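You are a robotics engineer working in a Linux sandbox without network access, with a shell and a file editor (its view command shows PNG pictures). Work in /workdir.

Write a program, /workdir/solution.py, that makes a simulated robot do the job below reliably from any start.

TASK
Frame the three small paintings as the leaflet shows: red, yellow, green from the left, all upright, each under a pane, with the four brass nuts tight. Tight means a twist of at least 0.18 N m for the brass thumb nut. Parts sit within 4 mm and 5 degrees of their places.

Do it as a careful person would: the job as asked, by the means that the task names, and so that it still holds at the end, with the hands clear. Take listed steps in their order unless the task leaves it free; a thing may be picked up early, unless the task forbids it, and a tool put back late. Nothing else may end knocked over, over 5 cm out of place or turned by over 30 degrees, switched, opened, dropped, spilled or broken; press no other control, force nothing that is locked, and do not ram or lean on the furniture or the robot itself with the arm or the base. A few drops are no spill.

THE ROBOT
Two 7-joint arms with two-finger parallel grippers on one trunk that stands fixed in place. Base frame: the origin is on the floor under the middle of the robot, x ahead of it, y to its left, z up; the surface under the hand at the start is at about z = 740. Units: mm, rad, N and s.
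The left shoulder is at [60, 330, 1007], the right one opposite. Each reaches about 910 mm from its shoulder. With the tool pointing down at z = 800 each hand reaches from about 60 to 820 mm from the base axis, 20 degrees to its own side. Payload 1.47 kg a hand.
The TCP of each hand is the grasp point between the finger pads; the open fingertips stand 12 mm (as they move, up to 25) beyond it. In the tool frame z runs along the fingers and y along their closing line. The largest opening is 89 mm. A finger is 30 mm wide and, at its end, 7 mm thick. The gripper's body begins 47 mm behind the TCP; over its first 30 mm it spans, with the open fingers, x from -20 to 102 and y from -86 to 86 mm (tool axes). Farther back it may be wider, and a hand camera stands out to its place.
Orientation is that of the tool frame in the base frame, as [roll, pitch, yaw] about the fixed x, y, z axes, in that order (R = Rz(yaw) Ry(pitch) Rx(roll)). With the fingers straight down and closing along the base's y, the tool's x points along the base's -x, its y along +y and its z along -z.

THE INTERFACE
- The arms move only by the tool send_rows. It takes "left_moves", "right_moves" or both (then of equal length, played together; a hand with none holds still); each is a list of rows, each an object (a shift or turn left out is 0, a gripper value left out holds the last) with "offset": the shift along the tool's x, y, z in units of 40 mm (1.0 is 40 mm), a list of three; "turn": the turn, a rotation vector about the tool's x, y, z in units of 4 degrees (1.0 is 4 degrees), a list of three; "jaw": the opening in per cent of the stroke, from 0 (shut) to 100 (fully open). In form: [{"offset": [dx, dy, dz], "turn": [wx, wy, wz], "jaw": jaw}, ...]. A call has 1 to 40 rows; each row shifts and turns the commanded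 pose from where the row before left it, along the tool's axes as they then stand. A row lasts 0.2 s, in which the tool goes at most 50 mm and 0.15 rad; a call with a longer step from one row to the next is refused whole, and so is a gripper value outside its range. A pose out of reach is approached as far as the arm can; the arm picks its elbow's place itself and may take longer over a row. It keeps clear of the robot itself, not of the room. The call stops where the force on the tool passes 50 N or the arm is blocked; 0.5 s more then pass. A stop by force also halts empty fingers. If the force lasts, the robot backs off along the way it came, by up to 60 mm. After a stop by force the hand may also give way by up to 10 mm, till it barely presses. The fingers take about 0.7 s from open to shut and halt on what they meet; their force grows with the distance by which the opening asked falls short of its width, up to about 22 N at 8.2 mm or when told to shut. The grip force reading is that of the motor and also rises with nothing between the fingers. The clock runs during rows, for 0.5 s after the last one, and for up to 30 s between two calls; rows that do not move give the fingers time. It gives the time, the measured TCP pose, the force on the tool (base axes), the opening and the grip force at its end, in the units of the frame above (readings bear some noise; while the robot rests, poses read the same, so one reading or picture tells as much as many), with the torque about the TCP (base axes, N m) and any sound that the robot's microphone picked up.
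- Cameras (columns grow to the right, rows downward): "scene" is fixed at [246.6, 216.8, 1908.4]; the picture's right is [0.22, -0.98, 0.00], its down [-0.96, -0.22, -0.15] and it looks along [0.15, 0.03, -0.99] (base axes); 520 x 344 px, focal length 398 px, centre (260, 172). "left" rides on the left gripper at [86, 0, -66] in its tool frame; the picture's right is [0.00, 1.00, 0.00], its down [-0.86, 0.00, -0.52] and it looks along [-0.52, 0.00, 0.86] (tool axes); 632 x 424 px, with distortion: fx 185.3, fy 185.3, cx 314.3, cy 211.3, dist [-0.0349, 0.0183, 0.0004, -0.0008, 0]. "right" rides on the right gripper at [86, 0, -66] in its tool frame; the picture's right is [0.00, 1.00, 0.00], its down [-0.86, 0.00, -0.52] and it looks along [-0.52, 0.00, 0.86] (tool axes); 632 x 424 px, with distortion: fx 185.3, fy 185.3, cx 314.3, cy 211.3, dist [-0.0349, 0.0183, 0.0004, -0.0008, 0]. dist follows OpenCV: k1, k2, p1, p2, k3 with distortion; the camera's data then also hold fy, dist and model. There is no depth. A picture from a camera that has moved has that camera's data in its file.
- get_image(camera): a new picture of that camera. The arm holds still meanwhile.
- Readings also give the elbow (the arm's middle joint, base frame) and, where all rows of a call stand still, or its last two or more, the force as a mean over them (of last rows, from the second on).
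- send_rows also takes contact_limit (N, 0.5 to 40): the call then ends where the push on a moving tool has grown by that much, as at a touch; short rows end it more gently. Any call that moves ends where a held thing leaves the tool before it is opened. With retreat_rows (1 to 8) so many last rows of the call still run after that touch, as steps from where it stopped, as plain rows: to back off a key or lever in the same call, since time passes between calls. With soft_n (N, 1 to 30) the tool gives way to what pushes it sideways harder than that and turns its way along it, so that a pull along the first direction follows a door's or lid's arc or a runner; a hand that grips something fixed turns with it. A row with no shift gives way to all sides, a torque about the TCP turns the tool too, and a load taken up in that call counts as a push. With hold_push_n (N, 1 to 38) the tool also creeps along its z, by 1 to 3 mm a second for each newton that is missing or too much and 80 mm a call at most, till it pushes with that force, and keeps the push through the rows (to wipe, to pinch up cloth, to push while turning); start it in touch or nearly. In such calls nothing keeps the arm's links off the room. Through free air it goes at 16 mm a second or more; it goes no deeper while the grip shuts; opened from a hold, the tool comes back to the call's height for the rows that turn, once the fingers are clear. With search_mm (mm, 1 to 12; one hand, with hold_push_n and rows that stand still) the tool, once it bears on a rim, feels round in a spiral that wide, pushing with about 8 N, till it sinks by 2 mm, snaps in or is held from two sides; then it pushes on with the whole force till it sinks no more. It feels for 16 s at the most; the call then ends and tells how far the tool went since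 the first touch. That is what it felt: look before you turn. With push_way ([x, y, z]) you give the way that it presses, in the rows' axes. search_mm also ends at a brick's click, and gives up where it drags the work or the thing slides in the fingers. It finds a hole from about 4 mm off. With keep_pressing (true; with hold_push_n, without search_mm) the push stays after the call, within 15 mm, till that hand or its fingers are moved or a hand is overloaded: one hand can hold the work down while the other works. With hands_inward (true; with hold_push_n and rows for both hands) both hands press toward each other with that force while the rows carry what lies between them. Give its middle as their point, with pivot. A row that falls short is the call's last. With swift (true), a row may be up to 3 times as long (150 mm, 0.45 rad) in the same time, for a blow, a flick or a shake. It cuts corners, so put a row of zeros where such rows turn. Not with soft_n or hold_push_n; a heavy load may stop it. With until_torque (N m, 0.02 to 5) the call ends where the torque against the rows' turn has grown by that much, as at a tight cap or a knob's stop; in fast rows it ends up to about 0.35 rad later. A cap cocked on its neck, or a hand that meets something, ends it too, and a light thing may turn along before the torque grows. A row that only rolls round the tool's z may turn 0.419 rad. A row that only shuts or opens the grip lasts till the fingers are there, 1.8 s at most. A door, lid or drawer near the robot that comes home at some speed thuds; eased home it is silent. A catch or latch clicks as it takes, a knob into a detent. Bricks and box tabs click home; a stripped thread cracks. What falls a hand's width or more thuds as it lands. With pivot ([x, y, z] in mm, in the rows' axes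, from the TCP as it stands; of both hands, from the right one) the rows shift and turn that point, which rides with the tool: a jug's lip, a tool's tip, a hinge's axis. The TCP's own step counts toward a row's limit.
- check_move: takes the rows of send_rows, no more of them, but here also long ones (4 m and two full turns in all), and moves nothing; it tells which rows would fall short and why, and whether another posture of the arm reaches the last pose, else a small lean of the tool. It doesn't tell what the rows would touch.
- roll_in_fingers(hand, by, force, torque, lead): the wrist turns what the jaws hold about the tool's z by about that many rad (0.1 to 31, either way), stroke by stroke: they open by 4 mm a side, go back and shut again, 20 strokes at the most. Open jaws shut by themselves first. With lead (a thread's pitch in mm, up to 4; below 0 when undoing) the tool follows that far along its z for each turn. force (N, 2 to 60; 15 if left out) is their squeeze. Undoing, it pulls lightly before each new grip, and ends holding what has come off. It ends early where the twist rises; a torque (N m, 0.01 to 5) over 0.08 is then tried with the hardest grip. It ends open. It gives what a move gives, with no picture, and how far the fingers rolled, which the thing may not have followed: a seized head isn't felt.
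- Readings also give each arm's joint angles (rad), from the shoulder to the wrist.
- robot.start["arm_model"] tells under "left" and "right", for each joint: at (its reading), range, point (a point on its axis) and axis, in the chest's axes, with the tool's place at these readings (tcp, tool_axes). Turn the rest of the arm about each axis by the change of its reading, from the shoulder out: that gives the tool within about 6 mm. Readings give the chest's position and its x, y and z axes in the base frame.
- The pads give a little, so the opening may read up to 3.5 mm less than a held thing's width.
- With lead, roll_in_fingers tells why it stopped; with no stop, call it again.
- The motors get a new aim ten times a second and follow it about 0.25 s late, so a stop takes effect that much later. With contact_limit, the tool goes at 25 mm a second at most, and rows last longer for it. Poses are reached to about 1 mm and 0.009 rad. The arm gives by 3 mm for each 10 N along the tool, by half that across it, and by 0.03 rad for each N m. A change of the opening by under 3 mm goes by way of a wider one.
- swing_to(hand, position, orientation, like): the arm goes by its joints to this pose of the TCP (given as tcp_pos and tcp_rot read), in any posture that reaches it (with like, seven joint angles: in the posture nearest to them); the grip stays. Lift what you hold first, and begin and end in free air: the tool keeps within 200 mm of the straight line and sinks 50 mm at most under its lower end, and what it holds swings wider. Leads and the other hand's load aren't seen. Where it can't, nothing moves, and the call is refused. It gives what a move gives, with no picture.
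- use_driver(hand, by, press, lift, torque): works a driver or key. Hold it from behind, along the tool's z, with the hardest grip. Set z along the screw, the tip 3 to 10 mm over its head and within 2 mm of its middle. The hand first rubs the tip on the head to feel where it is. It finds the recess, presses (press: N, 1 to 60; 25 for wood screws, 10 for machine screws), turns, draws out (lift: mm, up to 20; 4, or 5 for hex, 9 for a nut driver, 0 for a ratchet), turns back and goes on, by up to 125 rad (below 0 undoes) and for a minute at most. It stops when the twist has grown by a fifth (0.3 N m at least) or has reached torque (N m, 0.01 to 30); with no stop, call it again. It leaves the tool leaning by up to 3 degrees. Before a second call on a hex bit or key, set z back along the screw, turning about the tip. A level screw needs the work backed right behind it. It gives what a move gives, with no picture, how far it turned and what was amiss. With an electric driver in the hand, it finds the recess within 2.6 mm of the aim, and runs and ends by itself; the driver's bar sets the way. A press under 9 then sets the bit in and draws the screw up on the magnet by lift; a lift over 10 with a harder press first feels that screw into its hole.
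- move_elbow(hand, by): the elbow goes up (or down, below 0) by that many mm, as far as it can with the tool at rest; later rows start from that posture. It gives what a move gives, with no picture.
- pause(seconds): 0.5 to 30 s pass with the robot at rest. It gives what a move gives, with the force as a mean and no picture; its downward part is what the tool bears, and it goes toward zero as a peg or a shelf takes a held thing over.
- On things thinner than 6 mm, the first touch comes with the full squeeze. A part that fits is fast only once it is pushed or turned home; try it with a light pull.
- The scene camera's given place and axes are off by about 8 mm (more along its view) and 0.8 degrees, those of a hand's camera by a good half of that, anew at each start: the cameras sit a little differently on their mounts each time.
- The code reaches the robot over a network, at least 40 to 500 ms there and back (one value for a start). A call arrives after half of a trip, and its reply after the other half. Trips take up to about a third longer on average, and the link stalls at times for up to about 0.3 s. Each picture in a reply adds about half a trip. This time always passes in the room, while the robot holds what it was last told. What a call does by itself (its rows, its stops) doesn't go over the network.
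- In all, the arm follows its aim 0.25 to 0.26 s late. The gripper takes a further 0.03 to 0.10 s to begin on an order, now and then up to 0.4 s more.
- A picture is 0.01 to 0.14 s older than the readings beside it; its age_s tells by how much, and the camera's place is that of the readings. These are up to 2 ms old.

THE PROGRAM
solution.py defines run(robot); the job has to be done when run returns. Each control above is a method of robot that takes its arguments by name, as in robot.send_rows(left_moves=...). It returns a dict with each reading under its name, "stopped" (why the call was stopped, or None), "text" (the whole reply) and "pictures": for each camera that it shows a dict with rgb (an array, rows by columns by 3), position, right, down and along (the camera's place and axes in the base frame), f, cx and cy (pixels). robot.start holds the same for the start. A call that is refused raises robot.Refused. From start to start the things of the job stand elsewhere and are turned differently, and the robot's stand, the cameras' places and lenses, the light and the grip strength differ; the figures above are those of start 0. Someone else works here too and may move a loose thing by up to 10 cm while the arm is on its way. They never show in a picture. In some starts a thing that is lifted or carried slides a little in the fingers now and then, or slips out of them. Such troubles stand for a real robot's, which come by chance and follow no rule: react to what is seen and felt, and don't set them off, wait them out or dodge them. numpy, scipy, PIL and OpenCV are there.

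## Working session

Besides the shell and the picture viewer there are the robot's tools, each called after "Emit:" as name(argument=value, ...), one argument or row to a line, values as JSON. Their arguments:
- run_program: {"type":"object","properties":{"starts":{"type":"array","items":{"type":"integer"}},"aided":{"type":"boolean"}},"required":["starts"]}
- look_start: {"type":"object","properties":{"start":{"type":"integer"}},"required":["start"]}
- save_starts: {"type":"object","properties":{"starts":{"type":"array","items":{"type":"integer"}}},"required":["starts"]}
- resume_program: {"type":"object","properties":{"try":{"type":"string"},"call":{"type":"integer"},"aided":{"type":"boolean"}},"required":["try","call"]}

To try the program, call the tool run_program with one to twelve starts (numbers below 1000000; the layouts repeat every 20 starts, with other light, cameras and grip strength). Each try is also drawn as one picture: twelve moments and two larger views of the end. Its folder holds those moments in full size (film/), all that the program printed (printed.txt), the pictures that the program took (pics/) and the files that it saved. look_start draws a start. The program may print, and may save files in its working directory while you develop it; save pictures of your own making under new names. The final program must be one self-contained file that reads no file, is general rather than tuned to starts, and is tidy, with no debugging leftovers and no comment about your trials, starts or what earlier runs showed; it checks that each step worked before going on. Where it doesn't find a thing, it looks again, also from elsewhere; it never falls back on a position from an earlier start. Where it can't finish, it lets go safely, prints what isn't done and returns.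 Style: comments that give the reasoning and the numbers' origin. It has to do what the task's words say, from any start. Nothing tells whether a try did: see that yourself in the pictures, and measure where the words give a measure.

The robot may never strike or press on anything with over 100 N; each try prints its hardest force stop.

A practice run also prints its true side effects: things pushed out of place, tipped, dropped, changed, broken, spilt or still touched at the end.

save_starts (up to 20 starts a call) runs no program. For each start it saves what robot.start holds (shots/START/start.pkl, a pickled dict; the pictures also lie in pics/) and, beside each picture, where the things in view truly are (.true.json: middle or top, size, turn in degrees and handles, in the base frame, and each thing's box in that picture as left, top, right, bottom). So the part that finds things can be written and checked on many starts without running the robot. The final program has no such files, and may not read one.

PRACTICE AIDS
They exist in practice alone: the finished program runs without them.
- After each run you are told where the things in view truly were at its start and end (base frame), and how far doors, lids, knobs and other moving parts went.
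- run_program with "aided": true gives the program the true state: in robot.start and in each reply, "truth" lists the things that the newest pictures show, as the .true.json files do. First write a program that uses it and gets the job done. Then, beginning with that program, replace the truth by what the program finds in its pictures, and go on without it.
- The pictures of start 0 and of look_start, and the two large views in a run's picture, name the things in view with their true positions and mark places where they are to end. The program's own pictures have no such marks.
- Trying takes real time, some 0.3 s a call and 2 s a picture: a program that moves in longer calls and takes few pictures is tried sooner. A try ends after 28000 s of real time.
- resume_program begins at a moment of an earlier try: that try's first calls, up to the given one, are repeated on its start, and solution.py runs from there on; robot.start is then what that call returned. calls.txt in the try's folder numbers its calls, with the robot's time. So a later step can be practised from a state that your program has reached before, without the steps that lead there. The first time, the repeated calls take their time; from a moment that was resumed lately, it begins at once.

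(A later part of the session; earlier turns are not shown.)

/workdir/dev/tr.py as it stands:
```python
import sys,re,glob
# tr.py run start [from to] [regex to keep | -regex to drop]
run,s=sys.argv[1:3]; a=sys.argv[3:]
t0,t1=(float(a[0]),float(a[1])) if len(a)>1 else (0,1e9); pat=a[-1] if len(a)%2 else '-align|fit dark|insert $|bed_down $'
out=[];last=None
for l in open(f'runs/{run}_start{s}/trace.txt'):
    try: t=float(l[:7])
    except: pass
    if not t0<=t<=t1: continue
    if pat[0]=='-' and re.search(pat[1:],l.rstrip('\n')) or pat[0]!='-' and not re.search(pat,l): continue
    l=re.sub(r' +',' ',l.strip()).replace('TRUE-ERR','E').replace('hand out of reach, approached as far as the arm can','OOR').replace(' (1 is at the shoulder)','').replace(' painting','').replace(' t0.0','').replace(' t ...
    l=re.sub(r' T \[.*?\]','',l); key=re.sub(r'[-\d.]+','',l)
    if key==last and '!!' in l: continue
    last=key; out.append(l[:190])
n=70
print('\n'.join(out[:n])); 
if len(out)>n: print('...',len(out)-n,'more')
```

Emit:
run_program(
  starts=[3,5,6,8,9,10,11,12,14,17,18,19],
  aided=true,
)

```text
start 3: the program ran to its end; ended at 2119 s after 851 calls; force stops 0; side effects: none; picture: runs/018_start3/film.png
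truly, at the start (base frame, mm): frame back middle [587.0, 112.0, 765.0], turned 16.0 degrees; red painting middle [635.0, -175.0, 757.0], turned -90.0 degrees; acrylic pane middle [740.0, -88.0, 756.0], turned -90.0 degrees; yellow painting middle [635.0, -262.0, 757.0], turned -90.0 degrees; acrylic pane middle [740.0, -175.0, 756.0], turned -90.0 degrees; green painting middle [635.0, -88.0, 757.0], turned -90.0 degrees; acrylic pane middle [740.0, -262.0, 756.0], turned -90.0 degrees; window mount middle [632.0, 405.0, 756.0], turned -3.0 degrees; short frame rail middle [557.0, -120.0, 757.0], turned -90.0 degrees; long frame rail middle [637.0, 512.0, 761.0], turned -3.0 degrees; short frame rail middle [481.0, -82.0, 757.0], turned 86.0 degrees; long frame rail middle [649.0, 627.0, 753.0], turned -17.0 degrees; brass thumb nut middle [557.0, -230.0, 753.0], turned 90.0 degrees; brass thumb nut middle [673.0, -397.0, 747.0], turned 94.0 degrees; brass thumb nut middle [457.0, -264.0, 747.0], turned -25.0 degrees; brass thumb nut middle [529.0, -295.0, 753.0], turned -155.0 degrees
truly, at the end (base frame, mm): frame back middle [567.0, 115.0, 765.0], turned 17.0 degrees; red painting middle [646.0, 138.0, 757.0], turned -163.0 degrees; acrylic pane middle [646.0, 138.0, 762.0], turned -163.0 degrees; yellow painting middle [567.0, 115.0, 757.0], turned -163.0 degrees; acrylic pane middle [489.0, 92.0, 762.0], turned 17.0 degrees; green painting middle [488.0, 91.0, 757.0], turned -164.0 degrees; acrylic pane middle [566.0, 115.0, 762.0], turned 17.0 degrees; window mount middle [567.0, 115.0, 767.0], turned -163.0 degrees; short frame rail middle [439.0, 77.0, 776.0], turned -74.0 degrees; long frame rail middle [550.0, 172.0, 776.0], turned 16.0 degrees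; short frame rail middle [695.0, 153.0, 776.0], turned 107.0 degrees; long frame rail middle [583.0, 57.0, 776.0], turned 16.0 degrees; brass thumb nut middle [457.0, 19.0, 789.0], turned 140.0 degrees; brass thumb nut middle [422.0, 134.0, 789.0], turned 125.0 degrees; brass thumb nut middle [711.0, 95.0, 789.0], turned 29.0 degrees; brass thumb nut middle [677.0, 210.0, 789.0], turned -127.0 degrees
Trying again: the fingers met something beside the nut.
Trying again: the fingers met something beside the nut.
Trying again: a nut was not where it had been.
Trying again: the fingers met something beside the nut.
Trying again: the fingers did not close on the nut as they should.
Trying again: the fingers met something beside the nut.
The three paintings are framed and the four nuts are tight.
2118.5 END real 3513 s

start 5: the program ran to its end; ended at 1815 s after 709 calls; force stops 0; side effects: none; picture: runs/018_start5/film.png
truly, at the start (base frame, mm): frame back middle [561.0, 125.0, 765.0], turned -32.0 degrees; red painting middle [585.0, -175.0, 757.0], turned -90.0 degrees; acrylic pane middle [690.0, -88.0, 756.0], turned -90.0 degrees; yellow painting middle [585.0, -262.0, 757.0], turned -90.0 degrees; acrylic pane middle [690.0, -175.0, 756.0], turned -90.0 degrees; green painting middle [585.0, -88.0, 757.0], turned -90.0 degrees; acrylic pane middle [690.0, -262.0, 756.0], turned -90.0 degrees; window mount middle [574.0, 399.0, 756.0], turned -3.0 degrees; short frame rail middle [507.0, -120.0, 757.0], turned -90.0 degrees; long frame rail middle [579.0, 506.0, 761.0], turned -3.0 degrees; short frame rail middle [455.0, -120.0, 757.0], turned -90.0 degrees; long frame rail middle [577.0, 600.0, 756.0], turned 162.0 degrees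; brass thumb nut middle [507.0, -230.0, 753.0], turned 90.0 degrees; brass thumb nut middle [490.0, -367.0, 747.0], turned -99.0 degrees; brass thumb nut middle [455.0, -230.0, 753.0], turned 90.0 degrees; brass thumb nut middle [390.0, -316.0, 747.0], turned 90.0 degrees
truly, at the end (base frame, mm): frame back middle [560.0, 125.0, 765.0], turned -31.0 degrees; red painting middle [490.0, 167.0, 757.0], turned -32.0 degrees; acrylic pane middle [490.0, 168.0, 762.0], turned -32.0 degrees; yellow painting middle [560.0, 125.0, 757.0], turned -31.0 degrees; acrylic pane middle [560.0, 125.0, 762.0], turned -31.0 degrees; green painting middle [630.0, 83.0, 757.0], turned -32.0 degrees; acrylic pane middle [629.0, 83.0, 762.0], turned -31.0 degrees; window mount middle [560.0, 124.0, 767.0], turned -31.0 degrees; short frame rail middle [674.0, 56.0, 776.0], turned -121.0 degrees; long frame rail middle [592.0, 176.0, 776.0], turned -31.0 degrees; short frame rail middle [445.0, 194.0, 776.0], turned 59.0 degrees; long frame rail middle [529.0, 73.0, 776.0], turned 149.0 degrees; brass thumb nut middle [642.0, 4.0, 789.0], turned 52.0 degrees; brass thumb nut middle [578.0, 12.0, 747.0], turned -127.0 degrees; brass thumb nut middle [477.0, 245.0, 789.0], turned 94.0 degrees; brass thumb nut middle [415.0, 143.0, 789.0], turned -177.0 degrees
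Trying again: a pane was not where it had been.
Trying again: the nut is not on its stud.
Trying again: a nut was not where it had been.
Trying again: a nut was not where it had been.
Trying again: a nut was not where it had been.
Trying again: a nut was not where it had been.
Trying again: a nut was not where it had been.
       ~~~~~~~~~^^
  File "solution.py", line 1821, in _view
    if self.reply['clock'] > LIMIT or STATE['troubles'] > TROUBLES: raise KeyboardInterrupt('dev limit')
                                                                    ^^^^^^^^^^^^^^^^^^^^^^^^^^^^^^^^^^^^
KeyboardInterrupt: dev limit

1815.2 END real 3185 s

start 6: the program ran to its end; ended at 1922 s after 728 calls; force stops 0; side effects: none; picture: runs/018_start6/film.png
truly, at the start (base frame, mm): frame back middle [546.0, 94.0, 765.0], turned 176.0 degrees; red painting middle [585.0, -175.0, 757.0], turned -90.0 degrees; acrylic pane middle [690.0, -88.0, 756.0], turned -90.0 degrees; yellow painting middle [585.0, -262.0, 757.0], turned -90.0 degrees; acrylic pane middle [690.0, -175.0, 756.0], turned -90.0 degrees; green painting middle [585.0, -88.0, 757.0], turned -90.0 degrees; acrylic pane middle [690.0, -262.0, 756.0], turned -90.0 degrees; window mount middle [568.0, 399.0, 756.0], turned 3.0 degrees; short frame rail middle [455.0, -130.0, 757.0], turned -76.0 degrees; long frame rail middle [567.0, 652.0, 747.0], turned 22.0 degrees; short frame rail middle [538.0, -365.0, 752.0], turned 136.0 degrees; long frame rail middle [649.0, 543.0, 760.0], turned 1.0 degrees; brass thumb nut middle [507.0, -230.0, 753.0], turned 90.0 degrees; brass thumb nut middle [507.0, -282.0, 753.0], turned 90.0 degrees; brass thumb nut middle [455.0, -230.0, 753.0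], turned 90.0 degrees; brass thumb nut middle [455.0, -282.0, 753.0], turned 90.0 degrees
truly, at the end (base frame, mm): frame back middle [546.0, 95.0, 765.0], turned 176.0 degrees; red painting middle [465.0, 101.0, 757.0], turned -4.0 degrees; acrylic pane middle [465.0, 100.0, 762.0], turned -4.0 degrees; yellow painting middle [546.0, 96.0, 757.0], turned -4.0 degrees; acrylic pane middle [628.0, 90.0, 762.0], turned -4.0 degrees; green painting middle [628.0, 89.0, 757.0], turned -4.0 degrees; acrylic pane middle [547.0, 95.0, 762.0], turned -4.0 degrees; window mount middle [547.0, 95.0, 767.0], turned -4.0 degrees; short frame rail middle [414.0, 104.0, 776.0], turned -94.0 degrees; long frame rail middle [550.0, 154.0, 776.0], turned -4.0 degrees; short frame rail middle [680.0, 86.0, 776.0], turned -94.0 degrees; long frame rail middle [542.0, 35.0, 776.0], turned -4.0 degrees; brass thumb nut middle [410.0, 44.0, 789.0], turned -71.0 degrees; brass thumb nut middle [675.0, 26.0, 789.0], turned -107.0 degrees; brass thumb nut middle [418.0, 163.0, 789.0], turned 64.0 degrees; brass thumb nut middle [683.0, 146.0, 789.0], turned -81.0 degrees
Trying again: the nut has moved.
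The three paintings are framed and the four nuts are tight.
1921.4 END real 3072 s

start 8: the program ran to its end; ended at 896 s after 680 calls; force stops 0; side effects: none; picture: runs/018_start8/film.png
truly, at the start (base frame, mm): frame back middle [533.0, 194.0, 765.0], turned 14.0 degrees; red painting middle [521.0, -88.0, 757.0], turned -88.0 degrees; acrylic pane middle [622.0, 3.0, 756.0], turned -88.0 degrees; yellow painting middle [525.0, -175.0, 757.0], turned -88.0 degrees; acrylic pane middle [626.0, -84.0, 756.0], turned -88.0 degrees; green painting middle [517.0, -1.0, 757.0], turned -88.0 degrees; acrylic pane middle [630.0, -171.0, 756.0], turned -88.0 degrees; window mount middle [531.0, 449.0, 756.0], turned -2.0 degrees; short frame rail middle [417.0, -13.0, 757.0], turned -64.0 degrees; long frame rail middle [535.0, 555.0, 761.0], turned -2.0 degrees; short frame rail middle [337.0, -59.0, 747.0], turned -90.0 degrees; long frame rail middle [496.0, 695.0, 747.0], turned -165.0 degrees; brass thumb nut middle [445.0, -147.0, 753.0], turned 92.0 degrees; brass thumb nut middle [494.0, -284.0, 747.0], turned -43.0 degrees; brass thumb nut middle [400.0, -162.0, 753.0], turned -153.0 degrees; brass thumb nut middle [440.0, -358.0, 747.0], turned -62.0 degrees
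truly, at the end (base frame, mm): frame back middle [533.0, 194.0, 765.0], turned 14.0 degrees; red painting middle [613.0, 214.0, 757.0], turned -166.0 degrees; acrylic pane middle [616.0, 215.0, 764.0], turned -166.0 degrees; yellow painting middle [533.0, 193.0, 757.0], turned -166.0 degrees; acrylic pane middle [454.0, 174.0, 762.0], turned 14.0 degrees; green painting middle [454.0, 174.0, 757.0], turned -166.0 degrees; acrylic pane middle [533.0, 194.0, 762.0], turned 14.0 degrees; window mount middle [533.0, 194.0, 769.0], turned -166.0 degrees; short frame rail middle [417.0, -13.0, 757.0], turned -64.0 degrees; long frame rail middle [535.0, 555.0, 761.0], turned -2.0 degrees; short frame rail middle [337.0, -59.0, 747.0], turned -90.0 degrees; long frame rail middle [496.0, 695.0, 747.0], turned -165.0 degrees; brass thumb nut middle [445.0, -147.0, 753.0], turned 92.0 degrees; brass thumb nut middle [494.0, -284.0, 747.0], turned -43.0 degrees; brass thumb nut middle [400.0, -162.0, 753.0], turned -153.0 degrees; brass thumb nut middle [440.0, -358.0, 747.0], turned -62.0 degrees
Trying again: the green painting slipped out of the left hand.
Trying again: the pane slipped out of the left hand.
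Trying again: the fingers met something beside the pane.
Trying again: the fingers met something beside the pane.
Trying again: the window mount slipped out of the left hand.
Trying again: the window mount does not go into its place.
Trying again: the window mount does not go into its place.
       ~~~~~~~~~^^
  File "solution.py", line 1821, in _view
    if self.reply['clock'] > LIMIT or STATE['troubles'] > TROUBLES: raise KeyboardInterrupt('dev limit')
                                                                    ^^^^^^^^^^^^^^^^^^^^^^^^^^^^^^^^^^^^
KeyboardInterrupt: dev limit

 896.4 END real 1111 s

start 9: the program ran to its end; ended at 2222 s after 841 calls; force stops 0; side effects: none; picture: runs/018_start9/film.png
truly, at the start (base frame, mm): frame back middle [541.0, 183.0, 765.0], turned -91.0 degrees; red painting middle [485.0, -125.0, 757.0], turned -90.0 degrees; acrylic pane middle [590.0, -38.0, 756.0], turned -90.0 degrees; yellow painting middle [485.0, -212.0, 757.0], turned -90.0 degrees; acrylic pane middle [590.0, -125.0, 756.0], turned -90.0 degrees; green painting middle [485.0, -38.0, 757.0], turned -90.0 degrees; acrylic pane middle [590.0, -212.0, 756.0], turned -90.0 degrees; window mount middle [483.0, 452.0, 756.0], turned -1.0 degrees; short frame rail middle [407.0, -70.0, 757.0], turned -90.0 degrees; long frame rail middle [484.0, 559.0, 761.0], turned -1.0 degrees; short frame rail middle [326.0, 115.0, 747.0], turned 72.0 degrees; long frame rail middle [448.0, 671.0, 754.0], turned 27.0 degrees; brass thumb nut middle [370.0, -189.0, 753.0], turned -13.0 degrees; brass thumb nut middle [407.0, -252.0, 753.0], turned -61.0 degrees; brass thumb nut middle [309.0, -184.0, 750.0], turned -162.0 degrees; brass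 thumb nut middle [307.0, -306.0, 747.0], turned -142.0 degrees
truly, at the end (base frame, mm): frame back middle [537.0, 186.0, 765.0], turned -91.0 degrees; red painting middle [539.0, 268.0, 757.0], turned -91.0 degrees; acrylic pane middle [539.0, 268.0, 762.0], turned -91.0 degrees; yellow painting middle [537.0, 187.0, 757.0], turned -91.0 degrees; acrylic pane middle [536.0, 104.0, 762.0], turned -91.0 degrees; green painting middle [537.0, 105.0, 757.0], turned -91.0 degrees; acrylic pane middle [538.0, 186.0, 762.0], turned -91.0 degrees; window mount middle [536.0, 187.0, 767.0], turned -91.0 degrees; short frame rail middle [540.0, 319.0, 776.0], turned -1.0 degrees; long frame rail middle [597.0, 186.0, 776.0], turned -91.0 degrees; short frame rail middle [535.0, 54.0, 776.0], turned 179.0 degrees; long frame rail middle [477.0, 188.0, 776.0], turned -91.0 degrees; brass thumb nut middle [595.0, 52.0, 789.0], turned 18.0 degrees; brass thumb nut middle [479.0, 320.0, 789.0], turned -89.0 degrees; brass thumb nut middle [475.0, 54.0, 789.0], turned -175.0 degrees; brass thumb nut middle [599.0, 318.0, 789.0], turned -126.0 degrees
Trying again: the nut does not go into its place.
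Trying again: the nut does not go into its place.
Trying again: the fingers met something beside the nut.
The three paintings are framed and the four nuts are tight.
2221.9 END real 4348 s

start 10: the program ran to its end; ended at 1916 s after 756 calls; force stops 0; side effects: none; picture: runs/018_start10/film.png
truly, at the start (base frame, mm): frame back middle [656.0, 113.0, 765.0], turned -4.0 degrees; red painting middle [635.0, -275.0, 757.0], turned -90.0 degrees; acrylic pane middle [740.0, -188.0, 756.0], turned -90.0 degrees; yellow painting middle [635.0, -362.0, 757.0], turned -90.0 degrees; acrylic pane middle [740.0, -275.0, 756.0], turned -90.0 degrees; green painting middle [635.0, -188.0, 757.0], turned -90.0 degrees; acrylic pane middle [740.0, -362.0, 756.0], turned -90.0 degrees; window mount middle [635.0, 303.0, 756.0], turned 0.0 degrees; short frame rail middle [546.0, -434.0, 747.0], turned -1.0 degrees; long frame rail middle [473.0, 109.0, 752.0], turned 90.0 degrees; short frame rail middle [672.0, -99.0, 753.0], turned 150.0 degrees; long frame rail middle [635.0, 462.0, 761.0], turned 0.0 degrees; brass thumb nut middle [557.0, -330.0, 753.0], turned 90.0 degrees; brass thumb nut middle [557.0, -382.0, 753.0], turned 90.0 degrees; brass thumb nut middle [505.0, -330.0, 753.0], turned 90.0 degrees; brass thumb nut middle [442.0, -336.0, 747.0], turned -57.0 degrees
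truly, at the end (base frame, mm): frame back middle [578.0, 134.0, 765.0], turned -4.0 degrees; red painting middle [495.0, 139.0, 757.0], turned -4.0 degrees; acrylic pane middle [660.0, 128.0, 762.0], turned -4.0 degrees; yellow painting middle [577.0, 134.0, 757.0], turned -3.0 degrees; acrylic pane middle [578.0, 134.0, 762.0], turned -4.0 degrees; green painting middle [660.0, 129.0, 757.0], turned -4.0 degrees; acrylic pane middle [496.0, 140.0, 762.0], turned -4.0 degrees; window mount middle [578.0, 135.0, 767.0], turned -4.0 degrees; short frame rail middle [710.0, 125.0, 776.0], turned 86.0 degrees; long frame rail middle [574.0, 73.0, 776.0], turned -4.0 degrees; short frame rail middle [445.0, 143.0, 776.0], turned -94.0 degrees; long frame rail middle [582.0, 194.0, 776.0], turned -4.0 degrees; brass thumb nut middle [706.0, 66.0, 789.0], turned 84.0 degrees; brass thumb nut middle [441.0, 83.0, 789.0], turned 156.0 degrees; brass thumb nut middle [449.0, 202.0, 789.0], turned 80.0 degrees; brass thumb nut middle [714.0, 185.0, 789.0], turned -24.0 degrees
Trying again: the fingers met something beside the short rail.
Trying again: the long rail has moved.
The three paintings are framed and the four nuts are tight.
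1916.2 END real 3152 s

start 11: the program ran to its end; ended at 2109 s after 828 calls; force stops 0; side effects: none; picture: runs/018_start11/film.png
truly, at the start (base frame, mm): frame back middle [635.0, 176.0, 765.0], turned -4.0 degrees; red painting middle [643.0, -168.0, 757.0], turned -92.0 degrees; acrylic pane middle [750.0, -84.0, 756.0], turned -92.0 degrees; yellow painting middle [640.0, -255.0, 757.0], turned -92.0 degrees; acrylic pane middle [747.0, -171.0, 756.0], turned -92.0 degrees; green painting middle [645.0, -81.0, 757.0], turned -92.0 degrees; acrylic pane middle [745.0, -258.0, 756.0], turned -92.0 degrees; window mount middle [643.0, 395.0, 756.0], turned 4.0 degrees; short frame rail middle [564.0, -74.0, 757.0], turned 93.0 degrees; long frame rail middle [683.0, 609.0, 747.0], turned -174.0 degrees; short frame rail middle [460.0, -111.0, 747.0], turned 87.0 degrees; long frame rail middle [633.0, 554.0, 761.0], turned 4.0 degrees; brass thumb nut middle [563.0, -221.0, 753.0], turned 88.0 degrees; brass thumb nut middle [652.0, -382.0, 747.0], turned -5.0 degrees; brass thumb nut middle [464.0, -236.0, 750.0], turned 161.0 degrees; brass thumb nut middle [535.0, -369.0, 747.0], turned -51.0 degrees
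truly, at the end (base frame, mm): frame back middle [597.0, 187.0, 765.0], turned -3.0 degrees; red painting middle [515.0, 192.0, 757.0], turned -3.0 degrees; acrylic pane middle [597.0, 187.0, 762.0], turned -3.0 degrees; yellow painting middle [597.0, 188.0, 757.0], turned -3.0 degrees; acrylic pane middle [678.0, 183.0, 762.0], turned 177.0 degrees; green painting middle [678.0, 183.0, 757.0], turned -3.0 degrees; acrylic pane middle [516.0, 192.0, 762.0], turned -3.0 degrees; window mount middle [597.0, 186.0, 767.0], turned -3.0 degrees; short frame rail middle [464.0, 194.0, 776.0], turned 87.0 degrees; long frame rail middle [600.0, 246.0, 776.0], turned 177.0 degrees; short frame rail middle [730.0, 180.0, 776.0], turned 87.0 degrees; long frame rail middle [594.0, 126.0, 776.0], turned -3.0 degrees; brass thumb nut middle [460.0, 134.0, 789.0], turned 163.0 degrees; brass thumb nut middle [726.0, 120.0, 789.0], turned 180.0 degrees; brass thumb nut middle [467.0, 254.0, 789.0], turned 179.0 degrees; brass thumb nut middle [733.0, 240.0, 789.0], turned 103.0 degrees
Trying again: the pane has moved.
Trying again: the fingers met something beside the short rail.
Trying again: the fingers met something beside the long rail.
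The three paintings are framed and the four nuts are tight.
2109.2 END real 3334 s

start 12: the program ran to its end; ended at 888 s after 548 calls; force stops 1, the hardest at 53 N; side effects: none; picture: runs/018_start12/film.png
truly, at the start (base frame, mm): frame back middle [573.0, 234.0, 765.0], turned -84.0 degrees; red painting middle [535.0, -75.0, 757.0], turned -90.0 degrees; acrylic pane middle [640.0, 12.0, 756.0], turned -90.0 degrees; yellow painting middle [535.0, -162.0, 757.0], turned -90.0 degrees; acrylic pane middle [640.0, -75.0, 756.0], turned -90.0 degrees; green painting middle [535.0, 12.0, 757.0], turned -90.0 degrees; acrylic pane middle [640.0, -162.0, 756.0], turned -90.0 degrees; window mount middle [535.0, 503.0, 756.0], turned 0.0 degrees; short frame rail middle [403.0, 220.0, 747.0], turned 139.0 degrees; long frame rail middle [551.0, 595.0, 761.0], turned 179.0 degrees; short frame rail middle [393.0, -279.0, 747.0], turned -32.0 degrees; long frame rail middle [598.0, 713.0, 747.0], turned 178.0 degrees; brass thumb nut middle [443.0, -172.0, 753.0], turned 155.0 degrees; brass thumb nut middle [511.0, -299.0, 747.0], turned -24.0 degrees; brass thumb nut middle [385.0, -148.0, 753.0], turned 178.0 degrees; brass thumb nut middle [357.0, -192.0, 747.0], turned 175.0 degrees
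truly, at the end (base frame, mm): frame back middle [573.0, 234.0, 765.0], turned -84.0 degrees; red painting middle [564.0, 315.0, 757.0], turned -83.0 degrees; acrylic pane middle [640.0, 12.0, 756.0], turned -90.0 degrees; yellow painting middle [533.0, 177.0, 768.0], turned -81.0 degrees; acrylic pane middle [640.0, -75.0, 756.0], turned -90.0 degrees; green painting middle [540.0, 146.0, 773.0], turned -86.0 degrees; acrylic pane middle [640.0, -162.0, 756.0], turned -90.0 degrees; window mount middle [535.0, 503.0, 756.0], turned 0.0 degrees; short frame rail middle [403.0, 220.0, 747.0], turned 139.0 degrees; long frame rail middle [551.0, 595.0, 761.0], turned 179.0 degrees; short frame rail middle [393.0, -279.0, 747.0], turned -32.0 degrees; long frame rail middle [598.0, 713.0, 747.0], turned 178.0 degrees; brass thumb nut middle [443.0, -172.0, 753.0], turned 155.0 degrees; brass thumb nut middle [511.0, -299.0, 747.0], turned -24.0 degrees; brass thumb nut middle [385.0, -148.0, 753.0], turned 178.0 degrees; brass thumb nut middle [357.0, -192.0, 747.0], turned 175.0 degrees
Trying again: the yellow painting slipped out of the left hand.
Trying again: the green painting does not go into its place.
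Trying again: the green painting slipped out of the left hand.
Trying again: no yellow painting is to be found.
Trying again: no yellow painting is to be found.
Trying again: no yellow painting is to be found.
Trying again: no yellow painting is to be found.
       ~~~~~~~~~^^
  File "solution.py", line 1821, in _view
    if self.reply['clock'] > LIMIT or STATE['troubles'] > TROUBLES: raise KeyboardInterrupt('dev limit')
                                                                    ^^^^^^^^^^^^^^^^^^^^^^^^^^^^^^^^^^^^
KeyboardInterrupt: dev limit

 888.1 END real 1157 s

start 14: the program ran to its end; ended at 2365 s after 1060 calls; force stops 0; side effects: none; picture: runs/018_start14/film.png
truly, at the start (base frame, mm): frame back middle [539.0, 140.0, 765.0], turned 101.0 degrees; red painting middle [485.0, -175.0, 757.0], turned -90.0 degrees; acrylic pane middle [590.0, -88.0, 756.0], turned -90.0 degrees; yellow painting middle [485.0, -262.0, 757.0], turned -90.0 degrees; acrylic pane middle [590.0, -175.0, 756.0], turned -90.0 degrees; green painting middle [485.0, -88.0, 757.0], turned -90.0 degrees; acrylic pane middle [590.0, -262.0, 756.0], turned -90.0 degrees; window mount middle [492.0, 405.0, 756.0], turned 0.0 degrees; short frame rail middle [492.0, -344.0, 747.0], turned -178.0 degrees; long frame rail middle [492.0, 512.0, 761.0], turned 0.0 degrees; short frame rail middle [355.0, -120.0, 757.0], turned -90.0 degrees; long frame rail middle [555.0, 575.0, 760.0], turned -6.0 degrees; brass thumb nut middle [414.0, -195.0, 753.0], turned 5.0 degrees; brass thumb nut middle [407.0, -282.0, 753.0], turned 90.0 degrees; brass thumb nut middle [355.0, -230.0, 753.0], turned 90.0 degrees; brass thumb nut middle [357.0, -358.0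, 747.0], turned -17.0 degrees
truly, at the end (base frame, mm): frame back middle [538.0, 138.0, 765.0], turned 101.0 degrees; red painting middle [523.0, 219.0, 757.0], turned -78.0 degrees; acrylic pane middle [522.0, 219.0, 762.0], turned -78.0 degrees; yellow painting middle [539.0, 139.0, 757.0], turned -79.0 degrees; acrylic pane middle [538.0, 139.0, 762.0], turned -79.0 degrees; green painting middle [555.0, 59.0, 757.0], turned -78.0 degrees; acrylic pane middle [555.0, 59.0, 762.0], turned -79.0 degrees; window mount middle [539.0, 139.0, 767.0], turned -78.0 degrees; short frame rail middle [565.0, 8.0, 776.0], turned -169.0 degrees; long frame rail middle [597.0, 150.0, 776.0], turned -79.0 degrees; short frame rail middle [512.0, 269.0, 776.0], turned 12.0 degrees; long frame rail middle [480.0, 127.0, 776.0], turned -79.0 degrees; brass thumb nut middle [571.0, 281.0, 789.0], turned 0.0 degrees; brass thumb nut middle [506.0, -4.0, 789.0], turned 166.0 degrees; brass thumb nut middle [453.0, 257.0, 789.0], turned -130.0 degrees; brass thumb nut middle [624.0, 20.0, 789.0], turned -162.0 degrees
Trying again: the pane does not lie flat in its pocket.
Trying again: no pane is to be found.
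Trying again: no pane is to be found.
The three paintings are framed and the four nuts are tight.
2364.4 END real 3973 s

start 17: the program ran to its end; ended at 1977 s after 669 calls; force stops 0; side effects: none; picture: runs/018_start17/film.png
truly, at the start (base frame, mm): frame back middle [439.0, 204.0, 765.0], turned -174.0 degrees; red painting middle [434.0, -157.0, 757.0], turned -88.0 degrees; acrylic pane middle [536.0, -66.0, 756.0], turned -88.0 degrees; yellow painting middle [437.0, -244.0, 757.0], turned -88.0 degrees; acrylic pane middle [539.0, -153.0, 756.0], turned -88.0 degrees; green painting middle [431.0, -70.0, 757.0], turned -88.0 degrees; acrylic pane middle [542.0, -240.0, 756.0], turned -88.0 degrees; window mount middle [435.0, 403.0, 756.0], turned 0.0 degrees; short frame rail middle [354.0, -104.0, 757.0], turned -88.0 degrees; long frame rail middle [435.0, 510.0, 761.0], turned 0.0 degrees; short frame rail middle [377.0, 24.0, 747.0], turned 176.0 degrees; long frame rail middle [465.0, 641.0, 747.0], turned -9.0 degrees; brass thumb nut middle [358.0, -214.0, 753.0], turned 92.0 degrees; brass thumb nut middle [459.0, -343.0, 747.0], turned 30.0 degrees; brass thumb nut middle [313.0, -205.0, 753.0], turned -79.0 degrees; brass thumb nut middle [372.0, -391.0, 747.0], turned 61.0 degrees
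truly, at the end (base frame, mm): frame back middle [438.0, 201.0, 765.0], turned -174.0 degrees; red painting middle [520.0, 210.0, 757.0], turned -174.0 degrees; acrylic pane middle [520.0, 210.0, 762.0], turned -174.0 degrees; yellow painting middle [438.0, 202.0, 757.0], turned -174.0 degrees; acrylic pane middle [439.0, 201.0, 762.0], turned -174.0 degrees; green painting middle [357.0, 193.0, 757.0], turned -174.0 degrees; acrylic pane middle [357.0, 193.0, 762.0], turned 6.0 degrees; window mount middle [439.0, 201.0, 767.0], turned -174.0 degrees; short frame rail middle [570.0, 215.0, 776.0], turned -84.0 degrees; long frame rail middle [445.0, 141.0, 776.0], turned 6.0 degrees; short frame rail middle [306.0, 187.0, 776.0], turned 96.0 degrees; long frame rail middle [432.0, 261.0, 776.0], turned 6.0 degrees; brass thumb nut middle [564.0, 275.0, 789.0], turned 32.0 degrees; brass thumb nut middle [312.0, 128.0, 789.0], turned 34.0 degrees; brass thumb nut middle [577.0, 156.0, 789.0], turned 29.0 degrees; brass thumb nut middle [300.0, 247.0, 789.0], turned 173.0 degrees
The three paintings are framed and the four nuts are tight.
1976.8 END real 3374 s

start 18: the program ran to its end; ended at 1739 s after 690 calls; force stops 0; side effects: none; picture: runs/018_start18/film.png
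truly, at the start (base frame, mm): frame back middle [571.0, 127.0, 765.0], turned -91.0 degrees; red painting middle [535.0, -175.0, 757.0], turned -90.0 degrees; acrylic pane middle [640.0, -88.0, 756.0], turned -90.0 degrees; yellow painting middle [535.0, -262.0, 757.0], turned -90.0 degrees; acrylic pane middle [640.0, -175.0, 756.0], turned -90.0 degrees; green painting middle [535.0, -88.0, 757.0], turned -90.0 degrees; acrylic pane middle [640.0, -262.0, 756.0], turned -90.0 degrees; window mount middle [527.0, 393.0, 756.0], turned -1.0 degrees; short frame rail middle [400.0, -331.0, 755.0], turned -92.0 degrees; long frame rail middle [491.0, 619.0, 747.0], turned -179.0 degrees; short frame rail middle [397.0, 156.0, 747.0], turned -39.0 degrees; long frame rail middle [531.0, 552.0, 761.0], turned -1.0 degrees; brass thumb nut middle [457.0, -230.0, 753.0], turned 90.0 degrees; brass thumb nut middle [458.0, -295.0, 753.0], turned 37.0 degrees; brass thumb nut middle [405.0, -230.0, 753.0], turned 90.0 degrees; brass thumb nut middle [345.0, -361.0, 747.0], turned 114.0 degrees
truly, at the end (base frame, mm): frame back middle [569.0, 127.0, 765.0], turned -90.0 degrees; red painting middle [569.0, 209.0, 757.0], turned -90.0 degrees; acrylic pane middle [569.0, 128.0, 762.0], turned -91.0 degrees; yellow painting middle [569.0, 128.0, 757.0], turned -91.0 degrees; acrylic pane middle [569.0, 46.0, 762.0], turned -91.0 degrees; green painting middle [568.0, 46.0, 757.0], turned -91.0 degrees; acrylic pane middle [569.0, 209.0, 762.0], turned -90.0 degrees; window mount middle [569.0, 128.0, 767.0], turned 90.0 degrees; short frame rail middle [568.0, -6.0, 776.0], turned 179.0 degrees; long frame rail middle [509.0, 128.0, 776.0], turned 90.0 degrees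; short frame rail middle [569.0, 260.0, 776.0], turned 0.0 degrees; long frame rail middle [629.0, 127.0, 776.0], turned -90.0 degrees; brass thumb nut middle [629.0, 260.0, 789.0], turned -139.0 degrees; brass thumb nut middle [628.0, -6.0, 789.0], turned 96.0 degrees; brass thumb nut middle [509.0, 260.0, 789.0], turned 66.0 degrees; brass thumb nut middle [508.0, -6.0, 789.0], turned 174.0 degrees
Trying again: the window mount slipped out of the left hand.
Trying again: the short rail slipped out of the right hand.
The three paintings are framed and the four nuts are tight.
1739.3 END real 2920 s

start 19: the program ran to its end; ended at 1860 s after 756 calls; force stops 0; side effects: none; picture: runs/018_start19/film.png
truly, at the start (base frame, mm): frame back middle [624.0, 141.0, 765.0], turned -96.0 degrees; red painting middle [535.0, -175.0, 757.0], turned -90.0 degrees; acrylic pane middle [640.0, -88.0, 756.0], turned -90.0 degrees; yellow painting middle [535.0, -262.0, 757.0], turned -90.0 degrees; acrylic pane middle [640.0, -175.0, 756.0], turned -90.0 degrees; green painting middle [535.0, -88.0, 757.0], turned -90.0 degrees; acrylic pane middle [640.0, -262.0, 756.0], turned -90.0 degrees; window mount middle [535.0, 403.0, 756.0], turned 0.0 degrees; short frame rail middle [397.0, 71.0, 747.0], turned 121.0 degrees; long frame rail middle [535.0, 510.0, 761.0], turned 0.0 degrees; short frame rail middle [399.0, -92.0, 757.0], turned -177.0 degrees; long frame rail middle [546.0, 641.0, 753.0], turned 28.0 degrees; brass thumb nut middle [457.0, -230.0, 753.0], turned 90.0 degrees; brass thumb nut middle [380.0, -359.0, 747.0], turned 135.0 degrees; brass thumb nut middle [340.0, -227.0, 747.0], turned -77.0 degrees; brass thumb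 nut middle [404.0, -300.0, 753.0], turned 128.0 degrees
truly, at the end (base frame, mm): frame back middle [623.0, 140.0, 765.0], turned -96.0 degrees; red painting middle [632.0, 222.0, 757.0], turned -96.0 degrees; acrylic pane middle [614.0, 60.0, 762.0], turned -97.0 degrees; yellow painting middle [624.0, 141.0, 757.0], turned -96.0 degrees; acrylic pane middle [632.0, 222.0, 762.0], turned -96.0 degrees; green painting middle [614.0, 60.0, 757.0], turned -97.0 degrees; acrylic pane middle [623.0, 140.0, 762.0], turned -97.0 degrees; window mount middle [623.0, 141.0, 767.0], turned 83.0 degrees; short frame rail middle [607.0, 8.0, 776.0], turned 173.0 degrees; long frame rail middle [682.0, 134.0, 776.0], turned -97.0 degrees; short frame rail middle [638.0, 273.0, 776.0], turned 173.0 degrees; long frame rail middle [563.0, 148.0, 776.0], turned -97.0 degrees; brass thumb nut middle [578.0, 279.0, 789.0], turned -60.0 degrees; brass thumb nut middle [548.0, 15.0, 789.0], turned -171.0 degrees; brass thumb nut middle [697.0, 266.0, 789.0], turned 150.0 degrees; brass thumb nut middle [667.0, 2.0, 789.0], turned 171.0 degrees
Trying again: the nut does not go into its place.
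The three paintings are framed and the four nuts are tight.
1859.6 END real 3271 s
```

```bash
cd /workdir
python dev/tr.py 018 5 1200 1900 '-align|fit dark|fit ivory|insert $' | cut -c1-175 | grep -n "" | sed -n 1,70p
```

```text
1:1205.9 fit brass # [87] sup 0.70 n 32 moved [-0.32 0.21 -0.14] [ 0.04 -0.08 -0.01]
2:1210.4 feel -> left 0.1 of 13.4 tips 749.9 part F [-0.5, 0.2, 0.4]
3:1211.7 jaw -> 0: w 25.8 f 28 tips 749.1 F [0.2, -0.2, -0.3]
4:1218.3 held # 88 sup 0.75 n 24 moved [-0.78 0.06 0.16] [-0.05 0.97 -0. ]
5:1218.3 fit brass # [88] sup 0.80 n 12 moved [-0.25 -0.1 0. ] [ 0. -0. -0.08] 11/13 0/0 30/30 35/54 0/0
6:1218.3 track_frame -> True (560.4 123.5 740.1 y-31.2) E [ 0.4 -0.5 0.1] yaw 0.8
7:1218.3 sight -> (642.4 -41.5 810.7 y88.8 t0.9) E [ 0.4 -1.6 -0.3] yaw 0.0 tilt 2 elbow [290.9, -258.6, 1181.8]
8:1225.0 feel -> left 4.3 of 7.7 tips 793.3 part [643.6 4.3 789.5] F [0.3, -0.3, 0.6] stop
9:1225.0 tighten
10:1225.0 roll 25.0 None 19.722 7 [641.3, 4.0, 815.0] 2.82 39.3 []
11:1287.4 roll 25.0 None 18.85 7 [642.2, 4.6, 812.6] 2.819 38.2 []
12:1356.7 roll 25.0 the twist at the wrist rose to the torque asked for 1.885 3 [641.0, 4.3, 812.1] 0.892 38.2 []
13:1389.6 feel -> left 6.4 of 19.0 tips 796.1 part F [0.2, -0.1, 0.9] stop
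14:1389.6 touch -> 56.0
15:1389.6 search nut
16:1394.8 untwist left [-0.122, -0.457, -0.503, 2.375, -0.234, 1.189, -0.496]
17:1399.9 inspect right nut (640.4 -24.5 743.0 y0.0)
18:1401.3 untwist left [-0.147, 0.377, 0.604, 1.862, -0.255, 0.983, 0.569]
19:1412.3 measure # [90, 91] (646.2 -20.6 740.6 y-14.2 t65.8) sup 0.43 n 25 E [ 4.2 -31. -45.5] yaw 0.0
20:1412.3 measure # [90, 91] (654.1 -16.2 760.4 y-2.8 t59.1) sup 0.24 n 22 E [ 13.1 -14.3 -25. ] yaw 0.0
21:1412.3 measure # [90, 91] (625.3 -7.1 765.2 y10.9 t34.9) sup 0.32 n 29 E [-14.3 -7.9 -18.1] yaw 0.0
22:1425.4 measure # [92, 93] (661.1 -15.1 757.6 y-8.0 t60.5) sup 0.30 n 28 E [ 14.5 -15.1 -28. ] yaw 0.0
23:1425.4 measure # [92, 93] (648.9 -22.5 742.5 y4.1 t54.3) sup 0.27 n 25 E [ 9.6 -21.5 -42.4] yaw 0.0
24:1425.4 measure # [92, 93] (627.6 -7.8 767.8 y2.8 t30.3) sup 0.34 n 31 E [-13.6 -8.3 -15.2] yaw 0.0
25:1425.4 inspect -> NOT FOUND
26:1425.4 inspect left nut (556.4 105.5 743.0 y0.0)
27:1439.0 untwist left [-0.106, -0.464, -0.522, 2.393, -0.244, 1.166, -0.485]
28:1446.3 measure # [94, 95] (561.1 108.5 752.6 y-0.0 t29.4) sup 0.22 n 20 E [-20.1 97.8 11.7] yaw 0.0 tilt 180
29:1446.3 measure # [94, 95] (555.5 110.7 750.3 y-2.7 t20.3) sup 0.22 n 20 E [-20.7 97.1 9.9] yaw 0.0 tilt 180
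30:1446.3 measure # [94, 95] (577.5 13.8 739.9 y0.4 t7.2) sup 0.48 n 23 E [ 0.2 1.3 -0.2] yaw 0.0 tilt 180
31:1446.3 inspect -> NOT FOUND
32:1446.3 inspect left nut (384.4 143.5 743.0 y0.0)
33:1459.8 untwist left [-0.117, -0.11, 0.485, 2.393, 0.073, 0.845, -1.255]
34:1463.1 measure # [96, 97] (386.5 153.2 755.1 y-6.7 t57.5) sup 0.21 n 19 E [-24.2 6.1 -30.1] yaw 0.0
35:1463.1 measure # [96, 97] (408.3 162.9 761.0 y-1.8 t34.8) sup 0.25 n 23 E [ -6.6 15.9 -22.3] yaw 0.0
36:1463.1 measure # [96, 97] (428.4 160.9 735.4 y1.1 t16.6) sup 0.25 n 23 E [ 11.5 18.6 -46.9] yaw 0.0
37:1476.1 measure # [98, 99] (399.3 158.1 741.1 y11.9 t70.4) sup 0.27 n 16 E [-13. 21.1 -45.6] yaw 0.0
38:1476.1 measure # [98, 99] (400.8 162.1 740.5 y-5.5 t32.5) sup 0.19 n 17 E [-16.3 15.9 -42.6] yaw 0.0
39:1476.1 measure # [98, 99] (445.3 159.5 740.7 y-12.1 t81.0) sup 0.33 n 25 E [ 24.7 20.5 -47.3] yaw 0.0
40:1476.1 inspect -> NOT FOUND
41:1489.1 inspect left nut (432.0 254.0 743.0 y0.0)
42:1495.3 measure # [101, 102] (440.6 254.0 735.4 y-0.0 t0.9) sup 0.01 n 1 E [-36.3 9. -46.6] yaw 0.0
43:1495.3 measure # [101, 102] (465.5 262.3 747.0 y-5.4 t34.5) sup 0.26 n 24 E [ -7.8 15.8 -36.2] yaw 0.0
44:1495.3 measure # [101, 102] (491.3 256.0 769.3 y0.7 t15.7) sup 0.35 n 32 E [ 14.5 9.1 -13. ] yaw 0.0
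45:1507.9 measure # [103, 104] (473.9 255.2 757.9 y-2.2 t22.8) sup 0.26 n 24 E [ -2.1 12.7 -24.6] yaw 0.0
46:1507.9 measure # [103, 104] (462.4 257.6 762.2 y3.8 t29.2) sup 0.32 n 29 E [-12.9 9.6 -20.7] yaw 0.0
47:1507.9 measure # [103, 104] (494.6 258.4 763.5 y-11.3 t34.6) sup 0.34 n 31 E [ 15.5 10.1 -19.7] yaw 0.0
48:1507.9 inspect -> NOT FOUND
49:1520.7 inspect left nut (476.0 272.0 743.0 y0.0)
50:1526.9 measure # [106, 107] (474.4 267.4 760.4 y-4.3 t30.4) sup 0.20 n 18 E [ -0.5 19.6 -22.6] yaw 0.0
51:1526.9 measure # [106, 107] (494.7 256.6 763.7 y-10.9 t33.8) sup 0.34 n 31 E [ 15.5 8.4 -19.5] yaw 0.0
52:1526.9 measure # [106, 107] (468.5 250.7 770.6 y11.0 t16.4) sup 0.36 n 33 E [ -7.2 4.2 -11.7] yaw 0.0
53:1526.9 inspect -> NOT FOUND
54:1543.0 inspect left nut (588.0 8.0 743.0 y0.0)
55:1547.5 untwist left [-0.136, -0.468, -0.496, 2.398, -0.237, 1.169, -0.487]
56:1554.9 untwist left [0.037, 0.398, 0.569, 1.82, -0.248, 0.998, -0.864]
57:1558.2 measure # [109, 110] (582.4 7.1 752.6 y-4.2 t8.6) sup 0.35 n 32 E [ 5.5 -5. 12.5] yaw 0.0 tilt 180
58:1558.2 measure # [109, 110] (578.9 10.5 739.2 y0.8 t8.6) sup 0.54 n 50 E [ 0.3 -0.6 -0.9] yaw 0.0 tilt 180
59:1558.2 measure # [109, 110] (644.3 25.6 749.4 y-6.1 t45.6) sup 0.24 n 22 E [ 1.9 26.6 -34.7] yaw 0.0
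60:1558.2 inspect -> NOT FOUND
61:1577.6 inspect left nut (396.0 192.0 743.0 y0.0)
62:1579.0 untwist right [-0.077, 0.042, 0.784, 2.25, -0.04, 0.86, 0.733]
63:1584.3 untwist left [0.038, -0.52, -0.637, 2.384, -0.323, 1.21, -0.412]
64:1591.7 measure # [113, 114] (396.0 192.0 743.0 y0.0) sup 0.00 n 0 E [-19. 49. -39.] yaw 0.0
65:1591.7 measure # [113, 114] (478.6 264.2 762.3 y1.1 t15.7) sup 0.30 n 28 E [ 3.3 20. -19.9] yaw 0.0
66:1591.7 measure # [113, 114] (500.6 269.2 767.3 y-15.6 t67.7) sup 0.27 n 25 E [ 20.8 18.4 -19.1] yaw 0.0
67:1603.2 measure # [115, 116] (491.2 258.3 762.3 y11.6 t69.2) sup 0.21 n 16 E [ 8.5 16.3 -24.2] yaw 0.0
68:1603.2 measure # [115, 116] (491.5 257.1 762.9 y0.6 t32.7) sup 0.28 n 26 E [ 13.1 8.6 -20.2] yaw 0.0
69:1603.2 measure # [115, 116] (461.2 250.3 764.0 y-1.6 t18.6) sup 0.27 n 25 E [-13.7 4.5 -18.3] yaw 0.0
70:1603.2 inspect -> NOT FOUND
```

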